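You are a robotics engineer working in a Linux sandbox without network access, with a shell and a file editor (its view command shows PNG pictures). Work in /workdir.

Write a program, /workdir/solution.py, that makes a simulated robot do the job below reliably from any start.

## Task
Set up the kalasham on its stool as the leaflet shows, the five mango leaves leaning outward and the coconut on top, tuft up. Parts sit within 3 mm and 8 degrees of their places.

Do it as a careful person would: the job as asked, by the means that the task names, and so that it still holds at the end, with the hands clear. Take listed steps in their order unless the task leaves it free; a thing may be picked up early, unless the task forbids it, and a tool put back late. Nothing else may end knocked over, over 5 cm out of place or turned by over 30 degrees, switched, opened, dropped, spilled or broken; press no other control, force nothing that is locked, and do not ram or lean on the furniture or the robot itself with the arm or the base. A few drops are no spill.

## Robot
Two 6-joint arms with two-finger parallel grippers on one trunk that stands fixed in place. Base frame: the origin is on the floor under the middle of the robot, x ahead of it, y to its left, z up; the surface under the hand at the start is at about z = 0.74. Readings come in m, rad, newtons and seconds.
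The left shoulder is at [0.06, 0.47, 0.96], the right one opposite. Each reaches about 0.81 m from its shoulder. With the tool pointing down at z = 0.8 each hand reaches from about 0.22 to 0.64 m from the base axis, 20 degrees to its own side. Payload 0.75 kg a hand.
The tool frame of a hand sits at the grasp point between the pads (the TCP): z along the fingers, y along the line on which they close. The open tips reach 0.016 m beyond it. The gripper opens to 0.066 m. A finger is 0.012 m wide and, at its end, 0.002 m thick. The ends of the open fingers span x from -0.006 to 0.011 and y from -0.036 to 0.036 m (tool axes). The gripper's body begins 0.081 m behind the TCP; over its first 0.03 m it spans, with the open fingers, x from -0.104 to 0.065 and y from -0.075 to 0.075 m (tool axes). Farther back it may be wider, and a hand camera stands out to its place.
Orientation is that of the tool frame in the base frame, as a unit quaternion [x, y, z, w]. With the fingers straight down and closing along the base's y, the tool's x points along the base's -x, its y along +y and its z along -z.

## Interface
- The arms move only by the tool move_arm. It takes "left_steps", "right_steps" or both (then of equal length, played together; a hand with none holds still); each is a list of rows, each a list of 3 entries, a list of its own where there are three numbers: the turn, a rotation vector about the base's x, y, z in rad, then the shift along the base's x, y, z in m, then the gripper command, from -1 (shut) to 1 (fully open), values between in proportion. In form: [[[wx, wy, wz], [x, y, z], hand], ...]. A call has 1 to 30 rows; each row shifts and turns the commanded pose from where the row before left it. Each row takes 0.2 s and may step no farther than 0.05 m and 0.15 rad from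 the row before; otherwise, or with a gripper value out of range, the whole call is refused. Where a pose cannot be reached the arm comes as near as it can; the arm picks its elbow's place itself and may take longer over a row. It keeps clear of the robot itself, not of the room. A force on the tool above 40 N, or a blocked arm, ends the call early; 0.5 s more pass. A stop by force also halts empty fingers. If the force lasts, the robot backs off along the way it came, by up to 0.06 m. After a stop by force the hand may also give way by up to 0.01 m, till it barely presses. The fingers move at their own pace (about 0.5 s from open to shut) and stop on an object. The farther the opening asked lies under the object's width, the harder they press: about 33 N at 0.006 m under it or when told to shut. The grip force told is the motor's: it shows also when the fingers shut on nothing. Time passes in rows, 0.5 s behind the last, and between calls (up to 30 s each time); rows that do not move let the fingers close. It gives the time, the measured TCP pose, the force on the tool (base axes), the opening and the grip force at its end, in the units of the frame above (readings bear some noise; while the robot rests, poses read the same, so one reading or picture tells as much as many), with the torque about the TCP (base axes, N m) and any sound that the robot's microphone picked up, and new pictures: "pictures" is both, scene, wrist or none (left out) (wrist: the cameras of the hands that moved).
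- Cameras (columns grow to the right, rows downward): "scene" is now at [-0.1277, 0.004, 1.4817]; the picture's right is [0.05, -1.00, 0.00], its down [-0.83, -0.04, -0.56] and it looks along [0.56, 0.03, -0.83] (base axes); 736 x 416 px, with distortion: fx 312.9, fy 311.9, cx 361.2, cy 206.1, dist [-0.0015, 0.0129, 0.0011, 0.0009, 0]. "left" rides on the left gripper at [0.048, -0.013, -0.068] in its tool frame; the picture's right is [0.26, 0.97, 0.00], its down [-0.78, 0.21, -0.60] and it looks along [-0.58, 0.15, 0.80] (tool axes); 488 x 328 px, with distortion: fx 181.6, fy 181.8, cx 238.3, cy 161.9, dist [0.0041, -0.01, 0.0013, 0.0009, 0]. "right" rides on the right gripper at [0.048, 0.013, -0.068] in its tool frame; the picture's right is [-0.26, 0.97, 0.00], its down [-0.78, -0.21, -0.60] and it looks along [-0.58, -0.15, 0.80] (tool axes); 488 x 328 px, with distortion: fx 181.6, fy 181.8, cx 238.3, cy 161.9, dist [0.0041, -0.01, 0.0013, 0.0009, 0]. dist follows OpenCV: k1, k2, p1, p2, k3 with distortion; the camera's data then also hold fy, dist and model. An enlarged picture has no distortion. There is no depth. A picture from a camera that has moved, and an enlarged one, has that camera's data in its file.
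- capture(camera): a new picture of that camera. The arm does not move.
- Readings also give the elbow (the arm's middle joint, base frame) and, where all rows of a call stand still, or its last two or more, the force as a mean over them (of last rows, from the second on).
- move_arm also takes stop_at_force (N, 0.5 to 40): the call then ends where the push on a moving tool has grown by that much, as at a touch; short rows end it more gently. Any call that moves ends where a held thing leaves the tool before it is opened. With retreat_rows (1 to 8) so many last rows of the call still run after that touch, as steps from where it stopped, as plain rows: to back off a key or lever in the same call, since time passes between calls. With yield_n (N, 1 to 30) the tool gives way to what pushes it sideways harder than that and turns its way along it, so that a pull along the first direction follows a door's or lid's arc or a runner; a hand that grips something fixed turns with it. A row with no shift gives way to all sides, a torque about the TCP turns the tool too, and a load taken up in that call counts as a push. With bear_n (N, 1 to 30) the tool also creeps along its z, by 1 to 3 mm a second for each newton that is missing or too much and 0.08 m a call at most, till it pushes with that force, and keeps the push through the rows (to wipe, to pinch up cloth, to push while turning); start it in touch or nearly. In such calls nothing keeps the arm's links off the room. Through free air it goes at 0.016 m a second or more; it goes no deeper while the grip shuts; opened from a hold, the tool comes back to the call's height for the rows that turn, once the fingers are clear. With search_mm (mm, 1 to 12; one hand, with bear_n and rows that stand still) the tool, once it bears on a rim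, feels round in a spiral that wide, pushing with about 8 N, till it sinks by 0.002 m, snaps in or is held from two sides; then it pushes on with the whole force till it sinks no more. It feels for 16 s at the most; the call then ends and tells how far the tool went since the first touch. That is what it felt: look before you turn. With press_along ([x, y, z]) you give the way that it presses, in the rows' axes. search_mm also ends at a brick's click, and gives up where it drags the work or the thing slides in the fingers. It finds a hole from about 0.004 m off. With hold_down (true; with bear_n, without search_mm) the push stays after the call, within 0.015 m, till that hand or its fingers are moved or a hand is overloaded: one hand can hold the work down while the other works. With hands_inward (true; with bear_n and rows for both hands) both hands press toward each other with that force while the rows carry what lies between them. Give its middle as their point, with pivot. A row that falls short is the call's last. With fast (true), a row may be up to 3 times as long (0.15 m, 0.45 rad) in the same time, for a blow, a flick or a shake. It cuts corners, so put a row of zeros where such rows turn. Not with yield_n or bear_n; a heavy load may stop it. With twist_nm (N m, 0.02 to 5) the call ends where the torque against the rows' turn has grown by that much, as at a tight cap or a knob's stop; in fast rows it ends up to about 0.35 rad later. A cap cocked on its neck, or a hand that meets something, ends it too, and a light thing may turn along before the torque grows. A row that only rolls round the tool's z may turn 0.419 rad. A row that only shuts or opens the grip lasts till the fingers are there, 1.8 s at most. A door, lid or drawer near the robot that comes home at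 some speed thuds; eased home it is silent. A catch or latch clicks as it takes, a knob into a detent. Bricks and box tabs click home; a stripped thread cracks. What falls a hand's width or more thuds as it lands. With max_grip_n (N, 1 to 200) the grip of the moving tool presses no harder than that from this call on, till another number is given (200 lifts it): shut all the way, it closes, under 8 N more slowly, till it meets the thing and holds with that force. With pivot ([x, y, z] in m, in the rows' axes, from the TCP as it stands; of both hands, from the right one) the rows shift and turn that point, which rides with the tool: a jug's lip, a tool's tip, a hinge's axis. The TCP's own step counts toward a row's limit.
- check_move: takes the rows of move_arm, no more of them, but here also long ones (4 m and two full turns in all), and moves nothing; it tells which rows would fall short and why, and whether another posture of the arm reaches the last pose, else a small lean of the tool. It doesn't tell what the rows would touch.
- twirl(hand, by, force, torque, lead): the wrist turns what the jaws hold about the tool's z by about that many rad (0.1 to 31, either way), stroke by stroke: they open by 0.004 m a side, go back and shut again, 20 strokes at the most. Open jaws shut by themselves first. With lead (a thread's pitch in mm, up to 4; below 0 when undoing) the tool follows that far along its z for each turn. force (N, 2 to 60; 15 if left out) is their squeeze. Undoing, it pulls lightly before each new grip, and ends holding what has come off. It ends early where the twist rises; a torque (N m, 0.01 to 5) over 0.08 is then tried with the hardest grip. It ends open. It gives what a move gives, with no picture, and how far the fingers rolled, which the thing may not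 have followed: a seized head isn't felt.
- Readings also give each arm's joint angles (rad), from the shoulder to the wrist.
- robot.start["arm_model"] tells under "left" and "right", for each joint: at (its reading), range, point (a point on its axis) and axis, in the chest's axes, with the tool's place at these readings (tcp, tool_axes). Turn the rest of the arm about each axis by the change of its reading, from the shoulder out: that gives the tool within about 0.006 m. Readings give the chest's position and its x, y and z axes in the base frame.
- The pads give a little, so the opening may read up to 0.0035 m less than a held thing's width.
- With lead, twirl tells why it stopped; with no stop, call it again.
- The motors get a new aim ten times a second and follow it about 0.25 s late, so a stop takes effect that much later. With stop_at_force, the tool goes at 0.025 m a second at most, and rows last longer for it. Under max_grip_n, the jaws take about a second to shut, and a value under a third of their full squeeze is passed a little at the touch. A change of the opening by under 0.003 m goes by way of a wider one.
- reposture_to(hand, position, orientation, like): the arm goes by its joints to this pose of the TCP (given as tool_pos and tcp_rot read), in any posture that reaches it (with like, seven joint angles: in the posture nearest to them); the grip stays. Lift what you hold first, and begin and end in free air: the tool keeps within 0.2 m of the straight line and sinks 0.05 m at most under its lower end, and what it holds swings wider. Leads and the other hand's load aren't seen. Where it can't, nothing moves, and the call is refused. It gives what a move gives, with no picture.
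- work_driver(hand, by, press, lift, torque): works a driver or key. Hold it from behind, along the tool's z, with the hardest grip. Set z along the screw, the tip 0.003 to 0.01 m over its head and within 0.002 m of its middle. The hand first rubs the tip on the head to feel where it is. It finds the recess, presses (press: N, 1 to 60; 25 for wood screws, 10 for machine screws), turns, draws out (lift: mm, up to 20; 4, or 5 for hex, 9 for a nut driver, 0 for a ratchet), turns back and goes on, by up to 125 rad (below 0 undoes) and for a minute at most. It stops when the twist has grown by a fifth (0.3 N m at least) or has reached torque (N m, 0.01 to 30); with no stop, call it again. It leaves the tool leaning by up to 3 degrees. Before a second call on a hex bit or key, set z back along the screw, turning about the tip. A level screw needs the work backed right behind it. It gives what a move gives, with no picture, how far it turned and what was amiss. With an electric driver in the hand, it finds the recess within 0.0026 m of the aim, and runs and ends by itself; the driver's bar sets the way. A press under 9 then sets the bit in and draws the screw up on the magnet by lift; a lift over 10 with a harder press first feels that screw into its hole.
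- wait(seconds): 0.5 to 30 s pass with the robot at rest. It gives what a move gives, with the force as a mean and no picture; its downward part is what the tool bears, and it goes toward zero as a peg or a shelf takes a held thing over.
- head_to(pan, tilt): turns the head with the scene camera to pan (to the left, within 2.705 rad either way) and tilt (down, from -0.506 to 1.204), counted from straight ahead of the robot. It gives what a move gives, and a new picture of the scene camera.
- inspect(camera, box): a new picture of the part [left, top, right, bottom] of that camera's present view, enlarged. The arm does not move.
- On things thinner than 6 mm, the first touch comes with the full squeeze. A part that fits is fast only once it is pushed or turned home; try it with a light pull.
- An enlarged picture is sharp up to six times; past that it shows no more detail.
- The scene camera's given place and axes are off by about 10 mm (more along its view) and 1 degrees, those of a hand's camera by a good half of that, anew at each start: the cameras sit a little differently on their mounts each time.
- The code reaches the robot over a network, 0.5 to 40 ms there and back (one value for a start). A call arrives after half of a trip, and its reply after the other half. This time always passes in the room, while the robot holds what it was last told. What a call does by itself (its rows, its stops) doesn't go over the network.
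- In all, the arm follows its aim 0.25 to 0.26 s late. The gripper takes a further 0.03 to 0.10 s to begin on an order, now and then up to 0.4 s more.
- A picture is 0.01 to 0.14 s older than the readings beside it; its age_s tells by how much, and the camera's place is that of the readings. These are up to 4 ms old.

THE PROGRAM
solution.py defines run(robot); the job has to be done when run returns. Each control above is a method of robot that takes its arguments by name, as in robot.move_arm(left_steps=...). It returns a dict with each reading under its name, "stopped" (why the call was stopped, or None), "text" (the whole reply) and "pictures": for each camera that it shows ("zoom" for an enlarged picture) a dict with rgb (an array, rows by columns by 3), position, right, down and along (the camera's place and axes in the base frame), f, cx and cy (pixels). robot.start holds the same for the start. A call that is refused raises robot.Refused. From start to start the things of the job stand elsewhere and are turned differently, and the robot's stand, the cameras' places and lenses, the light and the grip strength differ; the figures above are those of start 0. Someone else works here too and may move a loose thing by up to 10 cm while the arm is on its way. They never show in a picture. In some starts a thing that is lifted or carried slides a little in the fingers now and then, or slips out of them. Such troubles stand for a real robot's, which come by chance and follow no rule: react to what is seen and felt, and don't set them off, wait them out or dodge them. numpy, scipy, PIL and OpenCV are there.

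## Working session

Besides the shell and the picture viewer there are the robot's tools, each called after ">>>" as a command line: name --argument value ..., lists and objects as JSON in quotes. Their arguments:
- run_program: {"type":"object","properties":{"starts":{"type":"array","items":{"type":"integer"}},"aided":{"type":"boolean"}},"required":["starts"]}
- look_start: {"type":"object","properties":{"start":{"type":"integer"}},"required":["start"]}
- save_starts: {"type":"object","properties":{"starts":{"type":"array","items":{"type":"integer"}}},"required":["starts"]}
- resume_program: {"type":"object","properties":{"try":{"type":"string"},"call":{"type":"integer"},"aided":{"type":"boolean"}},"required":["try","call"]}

Start 0 reads:
clock: 0.0
left_tool_pos: [0.3335, 0.1171, 1.024]
left_tcp_rot: [0.002, 1.0, 0.01, -0.008]
left_contact_force: [0.1, 0.3, -0.2]
left_torque: [0.03, -0.01, -0.04]
left_grip_width: 0.0661
left_finger_force: 0.0
left_joint angles: [0.911, 0.321, 0.0, 1.257, 0.002, 1.588, 0.908]
left_elbow: [0.1523, 0.3518, 1.2248]
right_tool_pos: [0.3745, -0.2947, 1.0179]
right_tcp_rot: [-0.002, 1.0, -0.005, -0.009]
right_contact_force: [0.4, 0.9, 0.0]
right_torque: [0.06, 0.04, -0.03]
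right_grip_width: 0.0662
right_finger_force: 0.0
right_joint angles: [0.51, 0.024, 0.0, 1.682, 0.0, 1.456, 0.504]
right_elbow: [0.1189, -0.4352, 1.2593]
chest position: [0.0001, -0.0, 0.96]
chest axes: [[1.0, 0.0, 0.0], [0.0, 1.0, 0.0], [0.0, 0.0, 1.0]]
head pan, tilt: [0.051, 0.979]
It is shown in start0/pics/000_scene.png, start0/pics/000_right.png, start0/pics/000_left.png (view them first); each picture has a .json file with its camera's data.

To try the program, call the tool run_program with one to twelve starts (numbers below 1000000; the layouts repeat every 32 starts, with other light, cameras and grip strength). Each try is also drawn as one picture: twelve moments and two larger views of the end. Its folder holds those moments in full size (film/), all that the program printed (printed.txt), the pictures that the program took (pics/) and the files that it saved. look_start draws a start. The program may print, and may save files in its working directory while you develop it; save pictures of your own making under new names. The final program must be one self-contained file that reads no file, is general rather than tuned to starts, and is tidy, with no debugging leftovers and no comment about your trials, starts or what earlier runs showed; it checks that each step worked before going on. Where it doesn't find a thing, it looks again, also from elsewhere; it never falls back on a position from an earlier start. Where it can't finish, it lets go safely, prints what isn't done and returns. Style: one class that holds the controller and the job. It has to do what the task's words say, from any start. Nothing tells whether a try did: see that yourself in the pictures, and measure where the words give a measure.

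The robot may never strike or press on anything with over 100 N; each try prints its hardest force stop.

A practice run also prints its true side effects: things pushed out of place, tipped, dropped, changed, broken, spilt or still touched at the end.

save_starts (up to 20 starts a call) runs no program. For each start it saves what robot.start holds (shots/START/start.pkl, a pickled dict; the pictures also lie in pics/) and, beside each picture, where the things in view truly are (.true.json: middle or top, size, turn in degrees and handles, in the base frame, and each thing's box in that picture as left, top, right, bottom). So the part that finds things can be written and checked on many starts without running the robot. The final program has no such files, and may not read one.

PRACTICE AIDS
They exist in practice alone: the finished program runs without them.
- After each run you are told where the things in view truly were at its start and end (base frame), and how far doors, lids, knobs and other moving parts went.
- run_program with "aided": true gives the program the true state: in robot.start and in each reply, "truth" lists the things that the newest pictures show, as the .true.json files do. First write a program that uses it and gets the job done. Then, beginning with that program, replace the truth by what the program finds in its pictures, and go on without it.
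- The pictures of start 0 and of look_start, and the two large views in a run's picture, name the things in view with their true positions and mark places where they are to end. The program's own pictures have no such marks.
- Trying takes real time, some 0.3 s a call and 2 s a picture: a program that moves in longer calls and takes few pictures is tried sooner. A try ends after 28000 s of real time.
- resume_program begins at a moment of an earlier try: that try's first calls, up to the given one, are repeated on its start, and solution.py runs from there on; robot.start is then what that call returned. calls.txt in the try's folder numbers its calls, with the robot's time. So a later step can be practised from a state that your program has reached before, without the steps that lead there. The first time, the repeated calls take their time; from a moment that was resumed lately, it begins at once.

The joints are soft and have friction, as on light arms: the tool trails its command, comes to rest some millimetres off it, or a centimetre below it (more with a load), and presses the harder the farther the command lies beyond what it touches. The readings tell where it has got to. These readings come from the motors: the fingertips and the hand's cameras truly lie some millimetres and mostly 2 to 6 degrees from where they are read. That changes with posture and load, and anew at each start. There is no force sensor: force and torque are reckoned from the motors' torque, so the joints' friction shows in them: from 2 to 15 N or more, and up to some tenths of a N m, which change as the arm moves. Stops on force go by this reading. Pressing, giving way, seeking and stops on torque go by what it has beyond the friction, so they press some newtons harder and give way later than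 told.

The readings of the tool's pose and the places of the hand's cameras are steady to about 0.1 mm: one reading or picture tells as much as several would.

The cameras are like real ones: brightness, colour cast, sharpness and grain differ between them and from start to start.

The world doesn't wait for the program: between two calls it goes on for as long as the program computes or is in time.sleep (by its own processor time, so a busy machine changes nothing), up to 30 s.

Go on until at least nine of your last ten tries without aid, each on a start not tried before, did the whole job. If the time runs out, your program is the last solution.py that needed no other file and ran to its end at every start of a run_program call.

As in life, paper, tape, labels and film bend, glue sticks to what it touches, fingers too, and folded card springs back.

```bash
cd /workdir && ls -laR . | head -50 && cat start0/pics/*.json; nproc; free -g; python3 -c "import numpy, scipy, cv2, PIL; print(numpy.__version__, scipy.__version__, cv2.__version__, PIL.__version__)"; python3 --version; pip list 2>/dev/null
```

```text
.:
total 16
drwxr-xr-x  4 agent agent 4096 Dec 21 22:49 .
drwxr-xr-x 22 root  root  4096 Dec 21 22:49 ..
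drwxr-xr-x  2 agent agent 4096 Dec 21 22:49 pics
drwxr-xr-x  3 agent agent 4096 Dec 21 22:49 start0

./pics:
total 8
drwxr-xr-x 2 agent agent 4096 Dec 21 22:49 .
drwxr-xr-x 4 agent agent 4096 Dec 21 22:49 ..

./start0:
total 12
drwxr-xr-x 3 agent agent 4096 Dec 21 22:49 .
drwxr-xr-x 4 agent agent 4096 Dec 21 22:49 ..
drwxr-xr-x 2 agent agent 4096 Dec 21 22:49 pics

./start0/pics:
total 816
drwxr-xr-x 2 agent agent   4096 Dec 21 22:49 .
drwxr-xr-x 3 agent agent   4096 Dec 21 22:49 ..
-rw-r--r-- 1 agent agent    273 Jan  1  1970 000_left.json
-rw-r--r-- 1 agent agent 225386 Jan  1  1970 000_left.png
-rw-r--r-- 1 agent agent    277 Jan  1  1970 000_right.json
-rw-r--r-- 1 agent agent 211625 Jan  1  1970 000_right.png
-rw-r--r-- 1 agent agent    276 Jan  1  1970 000_scene.json
-rw-r--r-- 1 agent agent 371937 Jan  1  1970 000_scene.png
{"position": [0.2869, 0.1037, 1.0925], "right": [-0.2534, 0.9671, 0.0212], "down": [0.7852, 0.1928, 0.5885], "along": [0.565, 0.1657, -0.8083], "f": 181.6, "cx": 238.3, "cy": 161.9, "fy": 181.8, "dist": [0.0041, -0.01, 0.0013, 0.0009, 0], "model": "radial", "age_s": 0.088}{"position": [0.3286, -0.2814, 1.0863], "right": [0.2522, 0.9676, -0.0151], "down": [0.7869, -0.1959, 0.5851], "along": [0.5632, -0.1595, -0.8108], "f": 181.6, "cx": 238.3, "cy": 161.9, "fy": 181.8, "dist": [0.0041, -0.01, 0.0013, 0.0009, 0], "model": "radial", "age_s": 0.097}{"position": [-0.1277, 0.004, 1.4817], "right": [0.0504, -0.9987, 0.0], "down": [-0.8291, -0.0418, -0.5576], "along": [0.5569, 0.0281, -0.8301], "f": 312.9, "cx": 361.2, "cy": 206.1, "fy": 311.9, "dist": [-0.0015, 0.0129, 0.0011, 0.0009, 0], "model": "radial", "age_s": 0.073}2
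               total        used        free      shared  buff/cache   available
Mem:               3           0           3           0           0           3
Swap:              0           0           0
2.3.5 1.16.1 4.12.0 12.3.0
Python 3.13.15
```

View /workdir/start0/pics/000_scene.png

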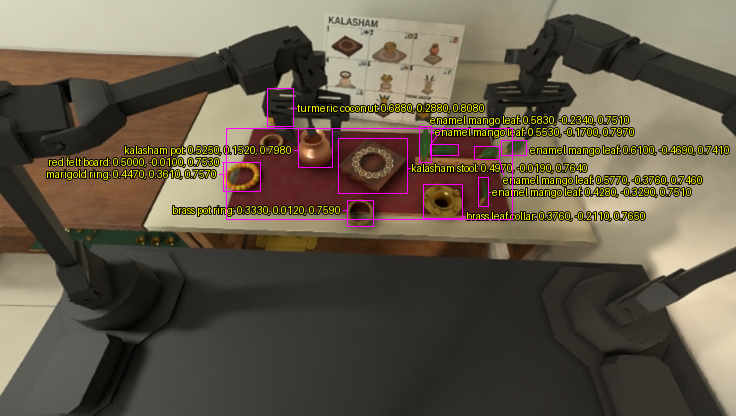

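View /workdir/start0/pics/000_right.png

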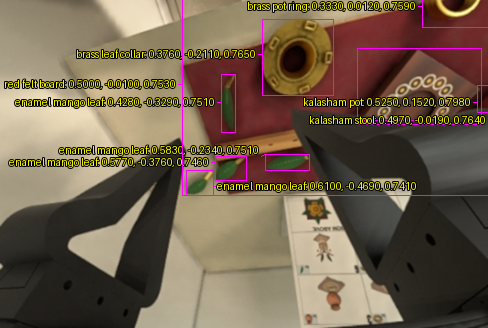

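View /workdir/start0/pics/000_left.png

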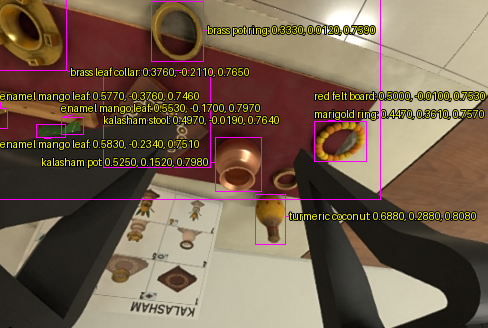

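```bash
cd /workdir && cat > solution.py <<'EOF'
import numpy as np, pickle
from PIL import Image
def run(robot):
    s = robot.start
    print({k: v for k, v in s.items() if k not in ('pictures',)})
    print(dir(robot))
    for box in ([310,5,480,130],[320,10,400,70],[390,15,470,75],[320,60,400,125],[390,65,470,130],[215,110,345,200],[330,120,420,235],[405,115,545,225]):
        r = robot.inspect(camera='scene', box=box)
        z = r['pictures']['zoom']
        print(box, z['rgb'].shape, {k:v for k,v in z.items() if k!='rgb'})
    print(r['text'])
EOF
```

```text
(no output)
```

>>> run_program --starts '[0]' --aided true

```text
start 0: the program ran to its end; ended at 0 s after 8 calls; force stops 0; side effects: none; picture: runs/001_start0/film.png
truly, at the start (base frame, m): kalasham stool middle [0.497, -0.019, 0.764], turned -34.0 degrees; brass pot ring middle [0.333, 0.012, 0.759], turned 84.0 degrees; kalasham pot middle [0.525, 0.152, 0.798], turned 9.0 degrees; marigold ring middle [0.447, 0.361, 0.757], turned 4.0 degrees; brass leaf collar middle [0.376, -0.211, 0.765], turned -7.0 degrees; enamel mango leaf middle [0.553, -0.17, 0.797], turned 0.0 degrees; enamel mango leaf middle [0.428, -0.329, 0.751], turned 30.0 degrees; enamel mango leaf middle [0.583, -0.234, 0.751], turned -39.0 degrees; enamel mango leaf middle [0.61, -0.469, 0.741], turned -56.0 degrees; enamel mango leaf middle [0.577, -0.376, 0.746], turned -20.0 degrees; turmeric coconut middle [0.688, 0.288, 0.808], turned -59.0 degrees; red felt board middle [0.5, -0.01, 0.753], turned -90.0 degrees
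truly, at the end (base frame, m): kalasham stool middle [0.497, -0.019, 0.764], turned -34.0 degrees; brass pot ring middle [0.333, 0.012, 0.759], turned 84.0 degrees; kalasham pot middle [0.525, 0.152, 0.798], turned 9.0 degrees; marigold ring middle [0.447, 0.361, 0.757], turned 4.0 degrees; brass leaf collar middle [0.376, -0.211, 0.765], turned -7.0 degrees; enamel mango leaf middle [0.553, -0.17, 0.797], turned 0.0 degrees; enamel mango leaf middle [0.428, -0.329, 0.751], turned 30.0 degrees; enamel mango leaf middle [0.583, -0.234, 0.751], turned -39.0 degrees; enamel mango leaf middle [0.61, -0.469, 0.741], turned -56.0 degrees; enamel mango leaf middle [0.577, -0.376, 0.746], turned -20.0 degrees; turmeric coconut middle [0.688, 0.288, 0.808], turned -59.0 degrees; red felt board middle [0.5, -0.01, 0.753], turned -90.0 degrees
t__', '__hash__', '__init__', '__init_subclass__', '__le__', '__lt__', '__module__', '__ne__', '__new__', '__reduce__', '__reduce_ex__', '__repr__', '__setattr__', '__sizeof__', '__static_attributes__', '__str__', '__subclasshook__', '__weakref__', '_answer', '_n', 'start']
[310, 5, 480, 130] (416, 736, 3) {'position': array([-0.1277,  0.004 ,  1.4817]), 'right': array([ 0.0504, -0.9987,  0.    ]), 'down': array([-0.8291, -0.0418, -0.5576]), 'along': array([ 0.5569,  0.0281, -0.8301]), 'f': 1037.7, 'cx': 256.1, 'cy': 669.3, 'age_s': 0.076}
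[320, 10, 400, 70] (416, 736, 3) {'position': array([-0.1277,  0.004 ,  1.4817]), 'right': array([ 0.0504, -0.9987,  0.    ]), 'down': array([-0.8291, -0.0418, -0.5576]), 'along': array([ 0.5569,  0.0281, -0.8301]), 'f': 2161.8, 'cx': 376.5, 'cy': 1360.3, 'age_s': 0.073}
[390, 15, 470, 75] (416, 736, 3) {'position': array([-0.1277,  0.004 ,  1.4817]), 'right': array([ 0.0504, -0.9987,  0.    ]), 'down': array([-0.8291, -0.0418, -0.5576]), 'along': array([ 0.5569,  0.0281, -0.8301]), 'f': 2161.8, 'cx': -106.5, 'cy': 1325.1, 'age_s': 0.069}
[320, 60, 400, 125] (416, 736, 3) {'position': array([-0.1277,  0.004 ,  1.4817]), 'right': array([ 0.0504, -0.9987,  0.    ]), 'down': array([-0.8291, -0.0418, -0.5576]), 'along': array([ 0.5569,  0.0281, -0.8301]), 'f': 1990.6, 'cx': 375.9, 'cy': 933.8, 'age_s': 0.089}
[390, 65, 470, 130] (416, 736, 3) {'position': array([-0.1277,  0.004 ,  1.4817]), 'right': array([ 0.0503, -0.9987,  0.    ]), 'down': array([-0.8291, -0.0418, -0.5576]), 'along': array([ 0.5569,  0.0281, -0.8301]), 'f': 1993.0, 'cx': -69.8, 'cy': 902.5, 'age_s': 0.076}
[215, 110, 345, 200] (416, 736, 3) {'position': array([-0.1277,  0.004 ,  1.4817]), 'right': array([ 0.0503, -0.9987,  0.    ]), 'down': array([-0.8291, -0.0418, -0.5576]), 'along': array([ 0.5569,  0.0281, -0.8301]), 'f': 1439.9, 'cx': 742.0, 'cy': 444.2, 'age_s': 0.082}
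[330, 120, 420, 235] (416, 736, 3) {'position': array([-0.1277,  0.004 ,  1.4817]), 'right': array([ 0.0504, -0.9987,  0.    ]), 'down': array([-0.8291, -0.0418, -0.5576]), 'along': array([ 0.5569,  0.0281, -0.8301]), 'f': 1127.9, 'cx': 318.3, 'cy': 311.5, 'age_s': 0.069}
[405, 115, 545, 225] (416, 736, 3) {'position': array([-0.1277,  0.004 ,  1.4817]), 'right': array([ 0.0504, -0.9987,  0.    ]), 'down': array([-0.8291, -0.0418, -0.5576]), 'along': array([ 0.5569,  0.0281, -0.8301]), 'f': 1179.2, 'cx': -60.0, 'cy': 344.5, 'age_s': 0.099}
3.77 times; it has an f, cx and cy of its own
```

>>> save_starts --starts '[0,1,2,3,4,5,6,7,8,9,10,11,12,13,14,15]'

```text
shots/0: start.pkl, pics/000_scene.true.json, pics/000_right.true.json, pics/000_left.true.json
shots/1: start.pkl, pics/000_scene.true.json, pics/000_right.true.json, pics/000_left.true.json
shots/2: start.pkl, pics/000_scene.true.json, pics/000_right.true.json, pics/000_left.true.json
shots/3: start.pkl, pics/000_scene.true.json, pics/000_right.true.json, pics/000_left.true.json
shots/4: start.pkl, pics/000_scene.true.json, pics/000_right.true.json, pics/000_left.true.json
shots/5: start.pkl, pics/000_scene.true.json, pics/000_right.true.json, pics/000_left.true.json
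shots/6: start.pkl, pics/000_scene.true.json, pics/000_right.true.json, pics/000_left.true.json
shots/7: start.pkl, pics/000_scene.true.json, pics/000_right.true.json, pics/000_left.true.json
shots/8: start.pkl, pics/000_scene.true.json, pics/000_right.true.json, pics/000_left.true.json
shots/9: start.pkl, pics/000_scene.true.json, pics/000_right.true.json, pics/000_left.true.json
shots/10: start.pkl, pics/000_scene.true.json, pics/000_right.true.json, pics/000_left.true.json
shots/11: start.pkl, pics/000_scene.true.json, pics/000_right.true.json, pics/000_left.true.json
shots/12: start.pkl, pics/000_scene.true.json, pics/000_right.true.json, pics/000_left.true.json
shots/13: start.pkl, pics/000_scene.true.json, pics/000_right.true.json, pics/000_left.true.json
shots/14: start.pkl, pics/000_scene.true.json, pics/000_right.true.json, pics/000_left.true.json
shots/15: start.pkl, pics/000_scene.true.json, pics/000_right.true.json, pics/000_left.true.json
```

```bash
cd /workdir && ls -R runs/001_start0 | head -50; cat runs/001_start0/printed.txt | head -c 9000; echo; cat shots/0/pics/000_scene.true.json; cat runs/001_start0/calls.txt
```

```text
runs/001_start0:
calls.txt
film
film.png
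pics
printed.txt
solution.py

runs/001_start0/film:
00_0s.png
01_0s.png
02_0s.png
03_0s.png
04_0s.png
05_0s.png
06_0s.png
07_0s.png
08_0s.png
09_0s.png
10_0s.png
11_0s.png

runs/001_start0/pics:
000_left.json
000_left.png
000_right.json
000_right.png
000_scene.json
000_scene.png
001_zoom.json
001_zoom.png
002_zoom.json
002_zoom.png
003_zoom.json
003_zoom.png
004_zoom.json
004_zoom.png
005_zoom.json
005_zoom.png
006_zoom.json
006_zoom.png
007_zoom.json
007_zoom.png
008_zoom.json
008_zoom.png
{'stopped': None, 'text': 'clock: 0.0\nleft_tool_pos: [0.3335, 0.1171, 1.024]\nleft_tcp_rot: [0.002, 1.0, 0.01, -0.008]\nleft_contact_force: [0.1, 0.3, -0.2]\nleft_torque: [0.03, -0.01, -0.04]\nleft_grip_width: 0.0661\nleft_finger_force: 0.0\nleft_joint angles: [0.911, 0.321, 0.0, 1.257, 0.002, 1.588, 0.908]\nleft_elbow: [0.1523, 0.3518, 1.2248]\nright_tool_pos: [0.3745, -0.2947, 1.0179]\nright_tcp_rot: [-0.002, 1.0, -0.005, -0.009]\nright_contact_force: [0.4, 0.9, 0.0]\nright_torque: [0.06, 0.04, -0.03]\nright_grip_width: 0.0662\nright_finger_force: 0.0\nright_joint angles: [0.51, 0.024, 0.0, 1.682, 0.0, 1.456, 0.504]\nright_elbow: [0.1189, -0.4352, 1.2593]\nchest position: [0.0001, -0.0, 0.96]\nchest axes: [[1.0, 0.0, 0.0], [0.0, 1.0, 0.0], [0.0, 0.0, 1.0]]\nhead pan, tilt: [0.051, 0.979]', 'clock': 0.0, 'left_tool_pos': [0.3335, 0.1171, 1.024], 'left_tcp_rot': [0.002, 1.0, 0.01, -0.008], 'left_contact_force': [0.1, 0.3, -0.2], 'left_torque': [0.03, -0.01, -0.04], 'left_grip_width': 0.0661, 'left_finger_force': 0.0, 'left_joint angles': [0.911, 0.321, 0.0, 1.257, 0.002, 1.588, 0.908], 'left_elbow': [0.1523, 0.3518, 1.2248], 'right_tool_pos': [0.3745, -0.2947, 1.0179], 'right_tcp_rot': [-0.002, 1.0, -0.005, -0.009], 'right_contact_force': [0.4, 0.9, 0.0], 'right_torque': [0.06, 0.04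, -0.03], 'right_grip_width': 0.0662, 'right_finger_force': 0.0, 'right_joint angles': [0.51, 0.024, 0.0, 1.682, 0.0, 1.456, 0.504], 'right_elbow': [0.1189, -0.4352, 1.2593], 'chest position': [0.0001, -0.0, 0.96], 'chest axes': [[1.0, 0.0, 0.0], [0.0, 1.0, 0.0], [0.0, 0.0, 1.0]], 'head pan, tilt': [0.051, 0.979], 'truth': [{'name': 'kalasham stool', 'centre': [0.497, -0.019, 0.764], 'size': [0.144, 0.144, 0.03], 'yaw': -34.0, 'tilt': 0, 'foot_top_z': [0.749, 0.779]}, {'name': 'brass pot ring', 'centre': [0.333, 0.012, 0.759], 'size': [0.07, 0.07, 0.022], 'yaw': 84.0, 'tilt': 13, 'foot_top_z': [0.739, 0.778]}, {'name': 'kalasham pot', 'centre': [0.525, 0.152, 0.798], 'size': [0.1, 0.1, 0.099], 'yaw': 9.0, 'tilt': 0, 'foot_top_z': [0.749, 0.848]}, {'name': 'marigold ring', 'centre': [0.447, 0.361, 0.757], 'size': [0.11, 0.11, 0.022], 'yaw': 4.0, 'tilt': 0, 'foot_top_z': [0.746, 0.768]}, {'name': 'brass leaf collar', 'centre': [0.376, -0.211, 0.765], 'size': [0.105, 0.105, 0.033], 'yaw': -7.0, 'tilt': 0, 'foot_top_z': [0.749, 0.782]}, {'name': 'enamel mango leaf', 'centre': [0.553, -0.17, 0.797], 'size': [0.066, 0.034, 0.092], 'yaw': 0.0, 'tilt': 2, 'foot_top_z': [0.75, 0.844]}, {'name': 'enamel mango leaf', 'centre': [0.428, -0.329, 0.751], 'size': [0.066, 0.034, 0.092], 'yaw': 30.0, 'tilt': 66, 'foot_top_z': [0.701, 0.802]}, {'name': 'enamel mango leaf', 'centre': [0.583, -0.234, 0.751], 'size': [0.066, 0.034, 0.092], 'yaw': -39.0, 'tilt': 66, 'foot_top_z': [0.701, 0.802]}, {'name': 'enamel mango leaf', 'centre': [0.61, -0.469, 0.741], 'size': [0.066, 0.034, 0.092], 'yaw': -56.0, 'tilt': 55, 'foot_top_z': [0.688, 0.795]}, {'name': 'enamel mango leaf', 'centre': [0.577, -0.376, 0.746], 'size': [0.066, 0.034, 0.092], 'yaw': -20.0, 'tilt': 64, 'foot_top_z': [0.693, 0.8]}, {'name':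 'turmeric coconut', 'centre': [0.688, 0.288, 0.808], 'size': [0.083, 0.083, 0.136], 'yaw': -59.0, 'tilt': 0, 'foot_top_z': [0.74, 0.876]}, {'name': 'red felt board', 'centre': [0.5, -0.01, 0.753], 'size': [0.78, 0.32, 0.026], 'yaw': -90.0, 'tilt': 0, 'foot_top_z': [0.74, 0.766]}], 'arm_model': {'left': {'at': [0.91141, 0.32149, 0.0, 1.25629, 0.00105, 1.58825, 0.90757], 'range': [[-3.05433, 3.05433], [-1.81514, 1.22173], [0.0, 0.0], [0.03491, 3.10669], [-3.05433, 3.05433], [-1.8326, 2.19911], [-3.05433, 3.05433]], 'point': [[0.06, 0.47, -0.048], [0.06, 0.47, 0.0], [0.06, 0.47, 0.0], [0.1527, 0.3504, 0.2658], [0.2752, 0.1924, 0.2644], [0.3365, 0.1133, 0.2637], [0.3348, 0.1153, 0.159]], 'axis': [[0.0, 0.0, -1.0], [0.7903, 0.6127, 0.0], [0.0, 0.0, 0.0], [0.7903, 0.6127, 0.0], [-0.6127, 0.7903, 0.0069], [0.7903, 0.6127, -0.0011], [0.0158, -0.0186, 0.9997]], 'slides': [False, False, False, False, False, False, False], 'tcp': [0.3334, 0.1171, 0.0641], 'tool_axes': [[-0.9999, 0.0028, 0.015], [0.0031, 0.9998, 0.0185], [-0.015, 0.0186, -0.9997]]}, 'right': {'at': [0.50911, 0.02496, 0.0, 1.6818, -0.00052, 1.4556, 0.5051], 'range': [[-3.05433, 3.05433], [-1.81514, 1.22173], [0.0, 0.0], [0.03491, 3.10669], [-3.05433, 3.05433], [-1.8326, 2.19911], [-3.05433, 3.05433]], 'point': [[0.06, -0.47, -0.048], [0.06, -0.47, 0.0], [0.06, -0.47, 0.0], [0.1185, -0.4373, 0.2984], [0.2916, -0.3407, 0.2713], [0.3781, -0.2924, 0.2577], [0.3762, -0.2935, 0.153]], 'axis': [[0.0, 0.0, 1.0], [-0.4875, 0.8731, 0.0], [0.0, 0.0, 0.0], [-0.4875, 0.8731, 0.0], [0.8651, 0.4829, -0.1356], [-0.4875, 0.8731, -0.0005], [-0.018, -0.0106, -0.9998]], 'slides': [False, False, False, False, False, False, False], 'tcp': [0.3746, -0.2945, 0.058], 'tool_axes': [[-0.9998, -0.0032, 0.0172], [-0.0034, 0.9999, -0.0105], [-0.0172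, -0.0106, -0.9998]]}}}
['Refused', '__class__', '__delattr__', '__dict__', '__dir__', '__doc__', '__eq__', '__firstlineno__', '__format__', '__ge__', '__getattr__', '__getattribute__', '__getstate__', '__gt__', '__hash__', '__init__', '__init_subclass__', '__le__', '__lt__', '__module__', '__ne__', '__new__', '__reduce__', '__reduce_ex__', '__repr__', '__setattr__', '__sizeof__', '__static_attributes__', '__str__', '__subclasshook__', '__weakref__', '_answer', '_n', 'start']
[310, 5, 480, 130] (416, 736, 3) {'position': array([-0.1277,  0.004 ,  1.4817]), 'right': array([ 0.0504, -0.9987,  0.    ]), 'down': array([-0.8291, -0.0418, -0.5576]), 'along': array([ 0.5569,  0.0281, -0.8301]), 'f': 1037.7, 'cx': 256.1, 'cy': 669.3, 'age_s': 0.076}
[320, 10, 400, 70] (416, 736, 3) {'position': array([-0.1277,  0.004 ,  1.4817]), 'right': array([ 0.0504, -0.9987,  0.    ]), 'down': array([-0.8291, -0.0418, -0.5576]), 'along': array([ 0.5569,  0.0281, -0.8301]), 'f': 2161.8, 'cx': 376.5, 'cy': 1360.3, 'age_s': 0.073}
[390, 15, 470, 75] (416, 736, 3) {'position': array([-0.1277,  0.004 ,  1.4817]), 'right': array([ 0.0504, -0.9987,  0.    ]), 'down': array([-0.8291, -0.0418, -0.5576]), 'along': array([ 0.5569,  0.0281, -0.8301]), 'f': 2161.8, 'cx': -106.5, 'cy': 1325.1, 'age_s': 0.069}
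[320, 60, 400, 125] (416, 736, 3) {'position': array([-0.1277,  0.004 ,  1.4817]), 'right': array([ 0.0504, -0.9987,  0.    ]), 'down': array([-0.8291, -0.0418, -0.5576]), 'along': array([ 0.5569,  0.0281, -0.8301]), 'f': 1990.6, 'cx': 375.9, 'cy': 933.8, 'age_s': 0.089}
[390, 65, 470, 130] (416, 736, 3) {'position': array([-0.1277,  0.004 ,  1.4817]), 'right': array([ 0.0503, -0.9987,  0.    ]), 'down': array([-0.8291, -0.0418, -0.5576]), 'along': array([ 0.5569,  0.0281, -0.8301]), 'f': 1993.0, 'cx': -69.8, 'cy': 902.5, 'age_s': 0.076}
[215, 110, 345, 200] (416, 736, 3) {'position': array([-0.1277,  0.004 ,  1.4817]), 'right': array([ 0.0503, -0.9987,  0.    ]), 'down': array([-0.8291, -0.0418, -0.5576]), 'along': array([ 0.5569,  0.0281, -0.8301]), 'f': 1439.9, 'cx': 742.0, 'cy': 444.2, 'age_s': 0.082}
[330, 120, 420, 235] (416, 736, 3) {'position': array([-0.1277,  0.004 ,  1.4817]), 'right': array([ 0.0504, -0.9987,  0.    ]), 'down': array([-0.8291, -0.0418, -0.5576]), 'along': array([ 0.5569,  0.0281, -0.8301]), 'f': 1127.9, 'cx': 318.3, 'cy': 311.5, 'age_s': 0.069}
[405, 115, 545, 225] (416, 736, 3) {'position': array([-0.1277,  0.004 ,  1.4817]), 'right': array([ 0.0504, -0.9987,  0.    ]), 'down': array([-0.8291, -0.0418, -0.5576]), 'along': array([ 0.5569,  0.0281, -0.8301]), 'f': 1179.2, 'cx': -60.0, 'cy': 344.5, 'age_s': 0.099}
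3.77 times; it has an f, cx and cy of its own

{"time_s": 0.0, "things": [{"name": "kalasham stool", "centre": [0.497, -0.019, 0.764], "size": [0.144, 0.144, 0.03], "yaw": -34.0, "tilt": 0, "foot_top_z": [0.749, 0.779], "box": [338, 138, 407, 193]}, {"name": "brass pot ring", "centre": [0.333, 0.012, 0.759], "size": [0.07, 0.07, 0.022], "yaw": 84.0, "tilt": 13, "foot_top_z": [0.739, 0.778], "box": [347, 200, 373, 226]}, {"name": "kalasham pot", "centre": [0.525, 0.152, 0.798], "size": [0.1, 0.1, 0.099], "yaw": 9.0, "tilt": 0, "foot_top_z": [0.749, 0.848], "box": [298, 128, 332, 167]}, {"name": "marigold ring", "centre": [0.447, 0.361, 0.757], "size": [0.11, 0.11, 0.022], "yaw": 4.0, "tilt": 0, "foot_top_z": [0.746, 0.768], "box": [223, 162, 260, 191]}, {"name": "brass leaf collar", "centre": [0.376, -0.211, 0.765], "size": [0.105, 0.105, 0.033], "yaw": -7.0, "tilt": 0, "foot_top_z": [0.749, 0.782], "box": [423, 184, 462, 218]}, {"name": "enamel mango leaf", "centre": [0.553, -0.17, 0.797], "size": [0.066, 0.034, 0.092], "yaw": 0.0, "tilt": 2, "foot_top_z": [0.75, 0.844], "box": [419, 126, 431, 162]}, {"name": "enamel mango leaf", "centre": [0.428, -0.329, 0.751], "size": [0.066, 0.034, 0.092], "yaw": 30.0, "tilt": 66, "foot_top_z": [0.701, 0.802], "box": [478, 177, 488, 206]}, {"name": "enamel mango leaf", "centre": [0.583, -0.234, 0.751], "size": [0.066, 0.034, 0.092], "yaw": -39.0, "tilt": 66, "foot_top_z": [0.701, 0.802], "box": [430, 144, 458, 155]}, {"name": "enamel mango leaf", "centre": [0.61, -0.469, 0.741], "size": [0.066, 0.034, 0.092], "yaw": -56.0, "tilt": 55, "foot_top_z": [0.688, 0.795], "box": [501, 140, 526, 155]}, {"name": "enamel mango leaf", "centre": [0.577, -0.376, 0.746], "size": [0.066, 0.034, 0.092], "yaw": -20.0, "tilt": 64, "foot_top_z": [0.693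, 0.8], "box": [474, 146, 499, 159]}, {"name": "turmeric coconut", "centre": [0.688, 0.288, 0.808], "size": [0.083, 0.083, 0.136], "yaw": -59.0, "tilt": 0, "foot_top_z": [0.74, 0.876], "box": [267, 88, 293, 126]}, {"name": "red felt board", "centre": [0.5, -0.01, 0.753], "size": [0.78, 0.32, 0.026], "yaw": -90.0, "tilt": 0, "foot_top_z": [0.74, 0.766], "box": [226, 128, 512, 219]}]}1 0.1 s inspect
2 0.1 s inspect
3 0.1 s inspect
4 0.1 s inspect
5 0.2 s inspect
6 0.2 s inspect
7 0.2 s inspect
8 0.3 s inspect
```

View /workdir/runs/001_start0/pics/001_zoom.png

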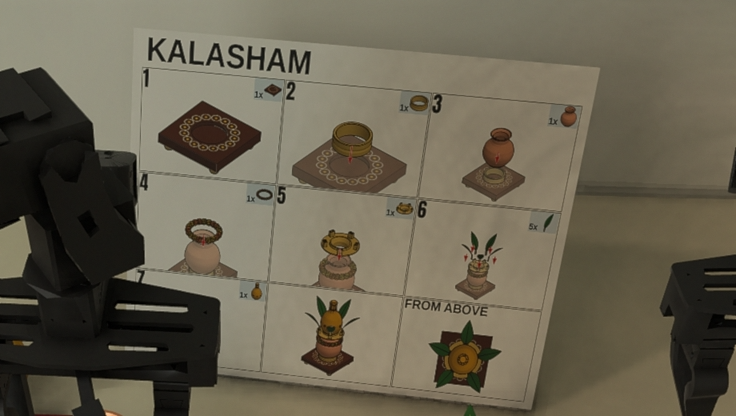

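View /workdir/runs/001_start0/pics/002_zoom.png

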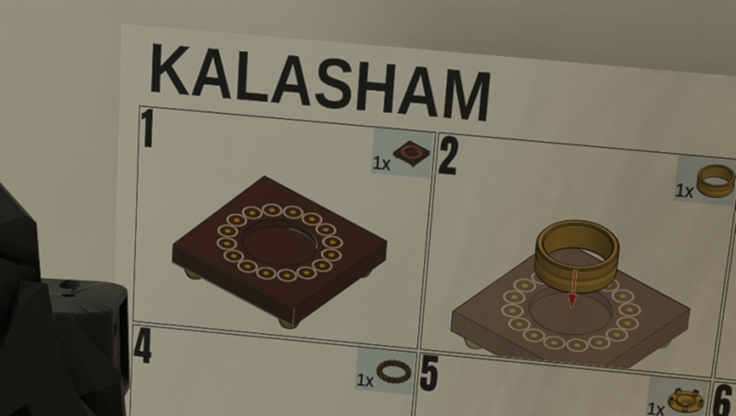

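View /workdir/runs/001_start0/pics/003_zoom.png

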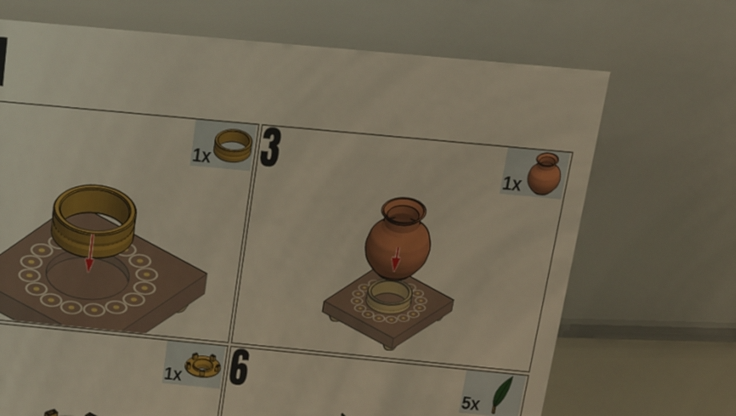

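View /workdir/runs/001_start0/pics/004_zoom.png

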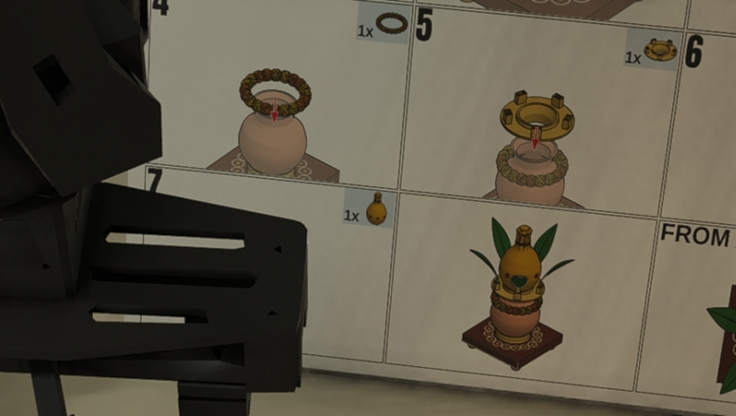

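View /workdir/runs/001_start0/pics/005_zoom.png

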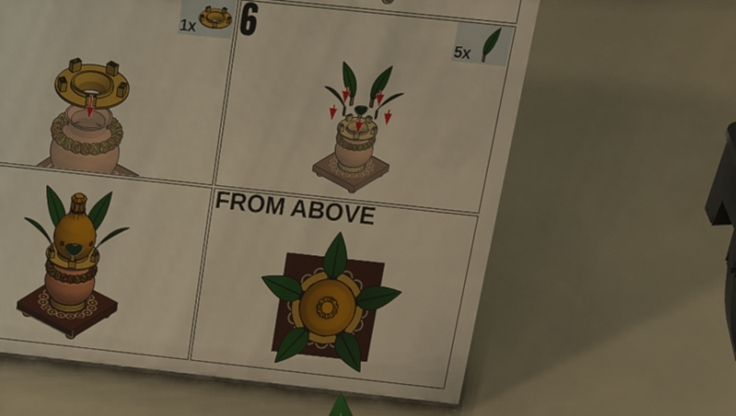

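View /workdir/runs/001_start0/pics/006_zoom.png

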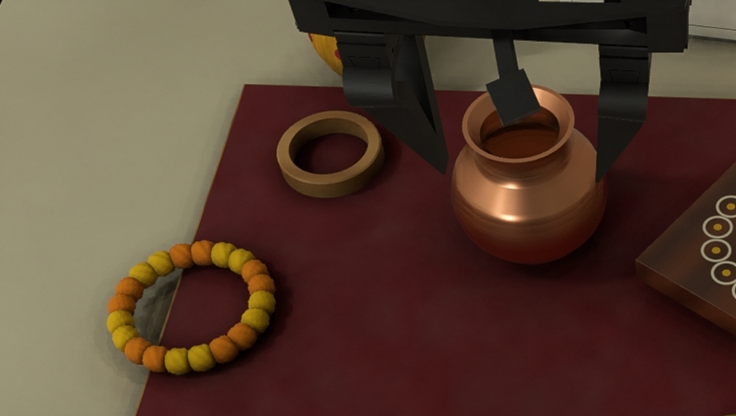

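View /workdir/runs/001_start0/pics/007_zoom.png

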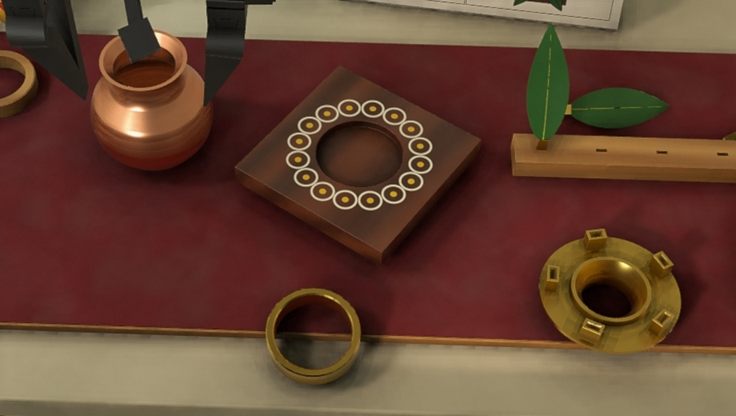

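View /workdir/runs/001_start0/pics/008_zoom.png

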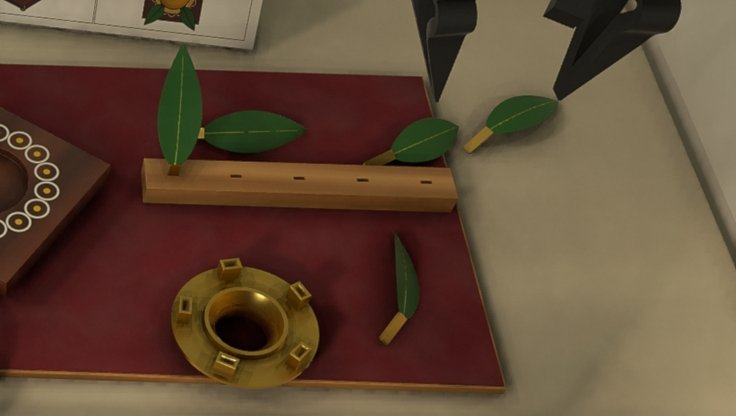

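View /workdir/runs/001_start0/film.png

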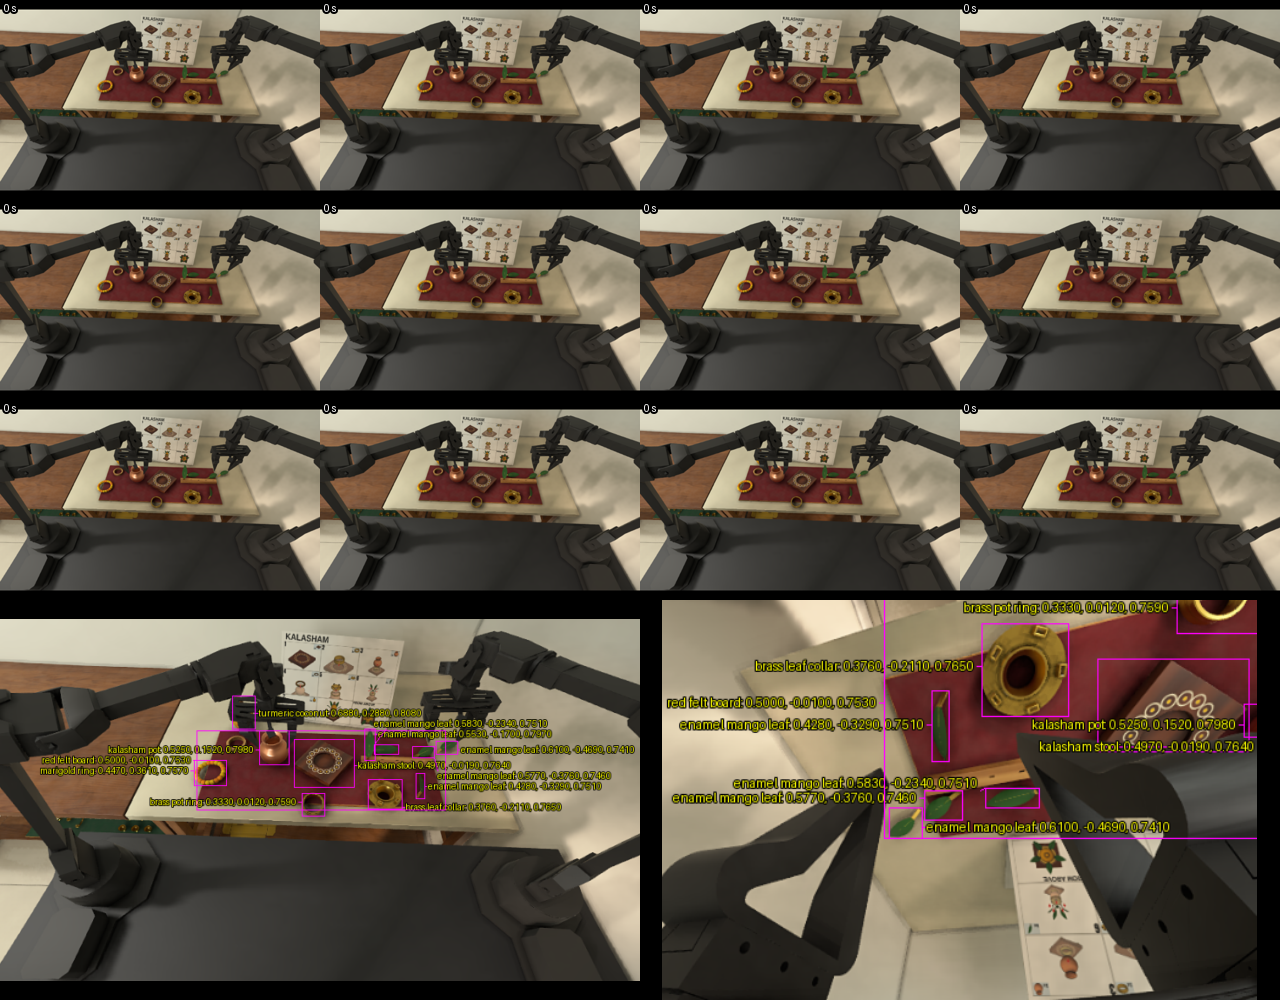

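>>> save_starts --starts '[16,17,18,19,20,21,22,23,24,25,26,27,28,29,30,31]'

```text
shots/16: start.pkl, pics/000_scene.true.json, pics/000_right.true.json, pics/000_left.true.json
shots/17: start.pkl, pics/000_scene.true.json, pics/000_right.true.json, pics/000_left.true.json
shots/18: start.pkl, pics/000_scene.true.json, pics/000_right.true.json, pics/000_left.true.json
shots/19: start.pkl, pics/000_scene.true.json, pics/000_right.true.json, pics/000_left.true.json
shots/20: start.pkl, pics/000_scene.true.json, pics/000_right.true.json, pics/000_left.true.json
shots/21: start.pkl, pics/000_scene.true.json, pics/000_right.true.json, pics/000_left.true.json
shots/22: start.pkl, pics/000_scene.true.json, pics/000_right.true.json, pics/000_left.true.json
shots/23: start.pkl, pics/000_scene.true.json, pics/000_right.true.json, pics/000_left.true.json
shots/24: start.pkl, pics/000_scene.true.json, pics/000_right.true.json, pics/000_left.true.json
shots/25: start.pkl, pics/000_scene.true.json, pics/000_right.true.json, pics/000_left.true.json
shots/26: start.pkl, pics/000_scene.true.json, pics/000_right.true.json, pics/000_left.true.json
shots/27: start.pkl, pics/000_scene.true.json, pics/000_right.true.json, pics/000_left.true.json
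shots/28: start.pkl, pics/000_scene.true.json, pics/000_right.true.json, pics/000_left.true.json
shots/29: start.pkl, pics/000_scene.true.json, pics/000_right.true.json, pics/000_left.true.json
shots/30: start.pkl, pics/000_scene.true.json, pics/000_right.true.json, pics/000_left.true.json
shots/31: start.pkl, pics/000_scene.true.json, pics/000_right.true.json, pics/000_left.true.json
```

```bash
cd /workdir && ls shots/1 shots/1/pics; cat > /tmp/m.py <<'EOF'
import pickle, numpy as np, json, cv2
from PIL import Image
for blk in range(2):
    ims=[]
    for s in range(blk*8,blk*8+8):
        st=pickle.load(open(f'shots/{s}/start.pkl','rb'))
        im=st['pictures']['scene']['rgb']
        im=np.ascontiguousarray(im[:300]).copy()
        cv2.putText(im,str(s),(10,30),0,1,(255,255,0),2)
        ims.append(im)
    g=np.vstack([np.hstack(ims[i:i+2]) for i in range(0,8,2)])
    Image.fromarray(g).save(f'/tmp/g{blk}.png')
EOF
python3 /tmp/m.py
```

```text
shots/1:
pics
start.pkl

shots/1/pics:
000_left.json
000_left.png
000_left.true.json
000_right.json
000_right.png
000_right.true.json
000_scene.json
000_scene.png
000_scene.true.json
```

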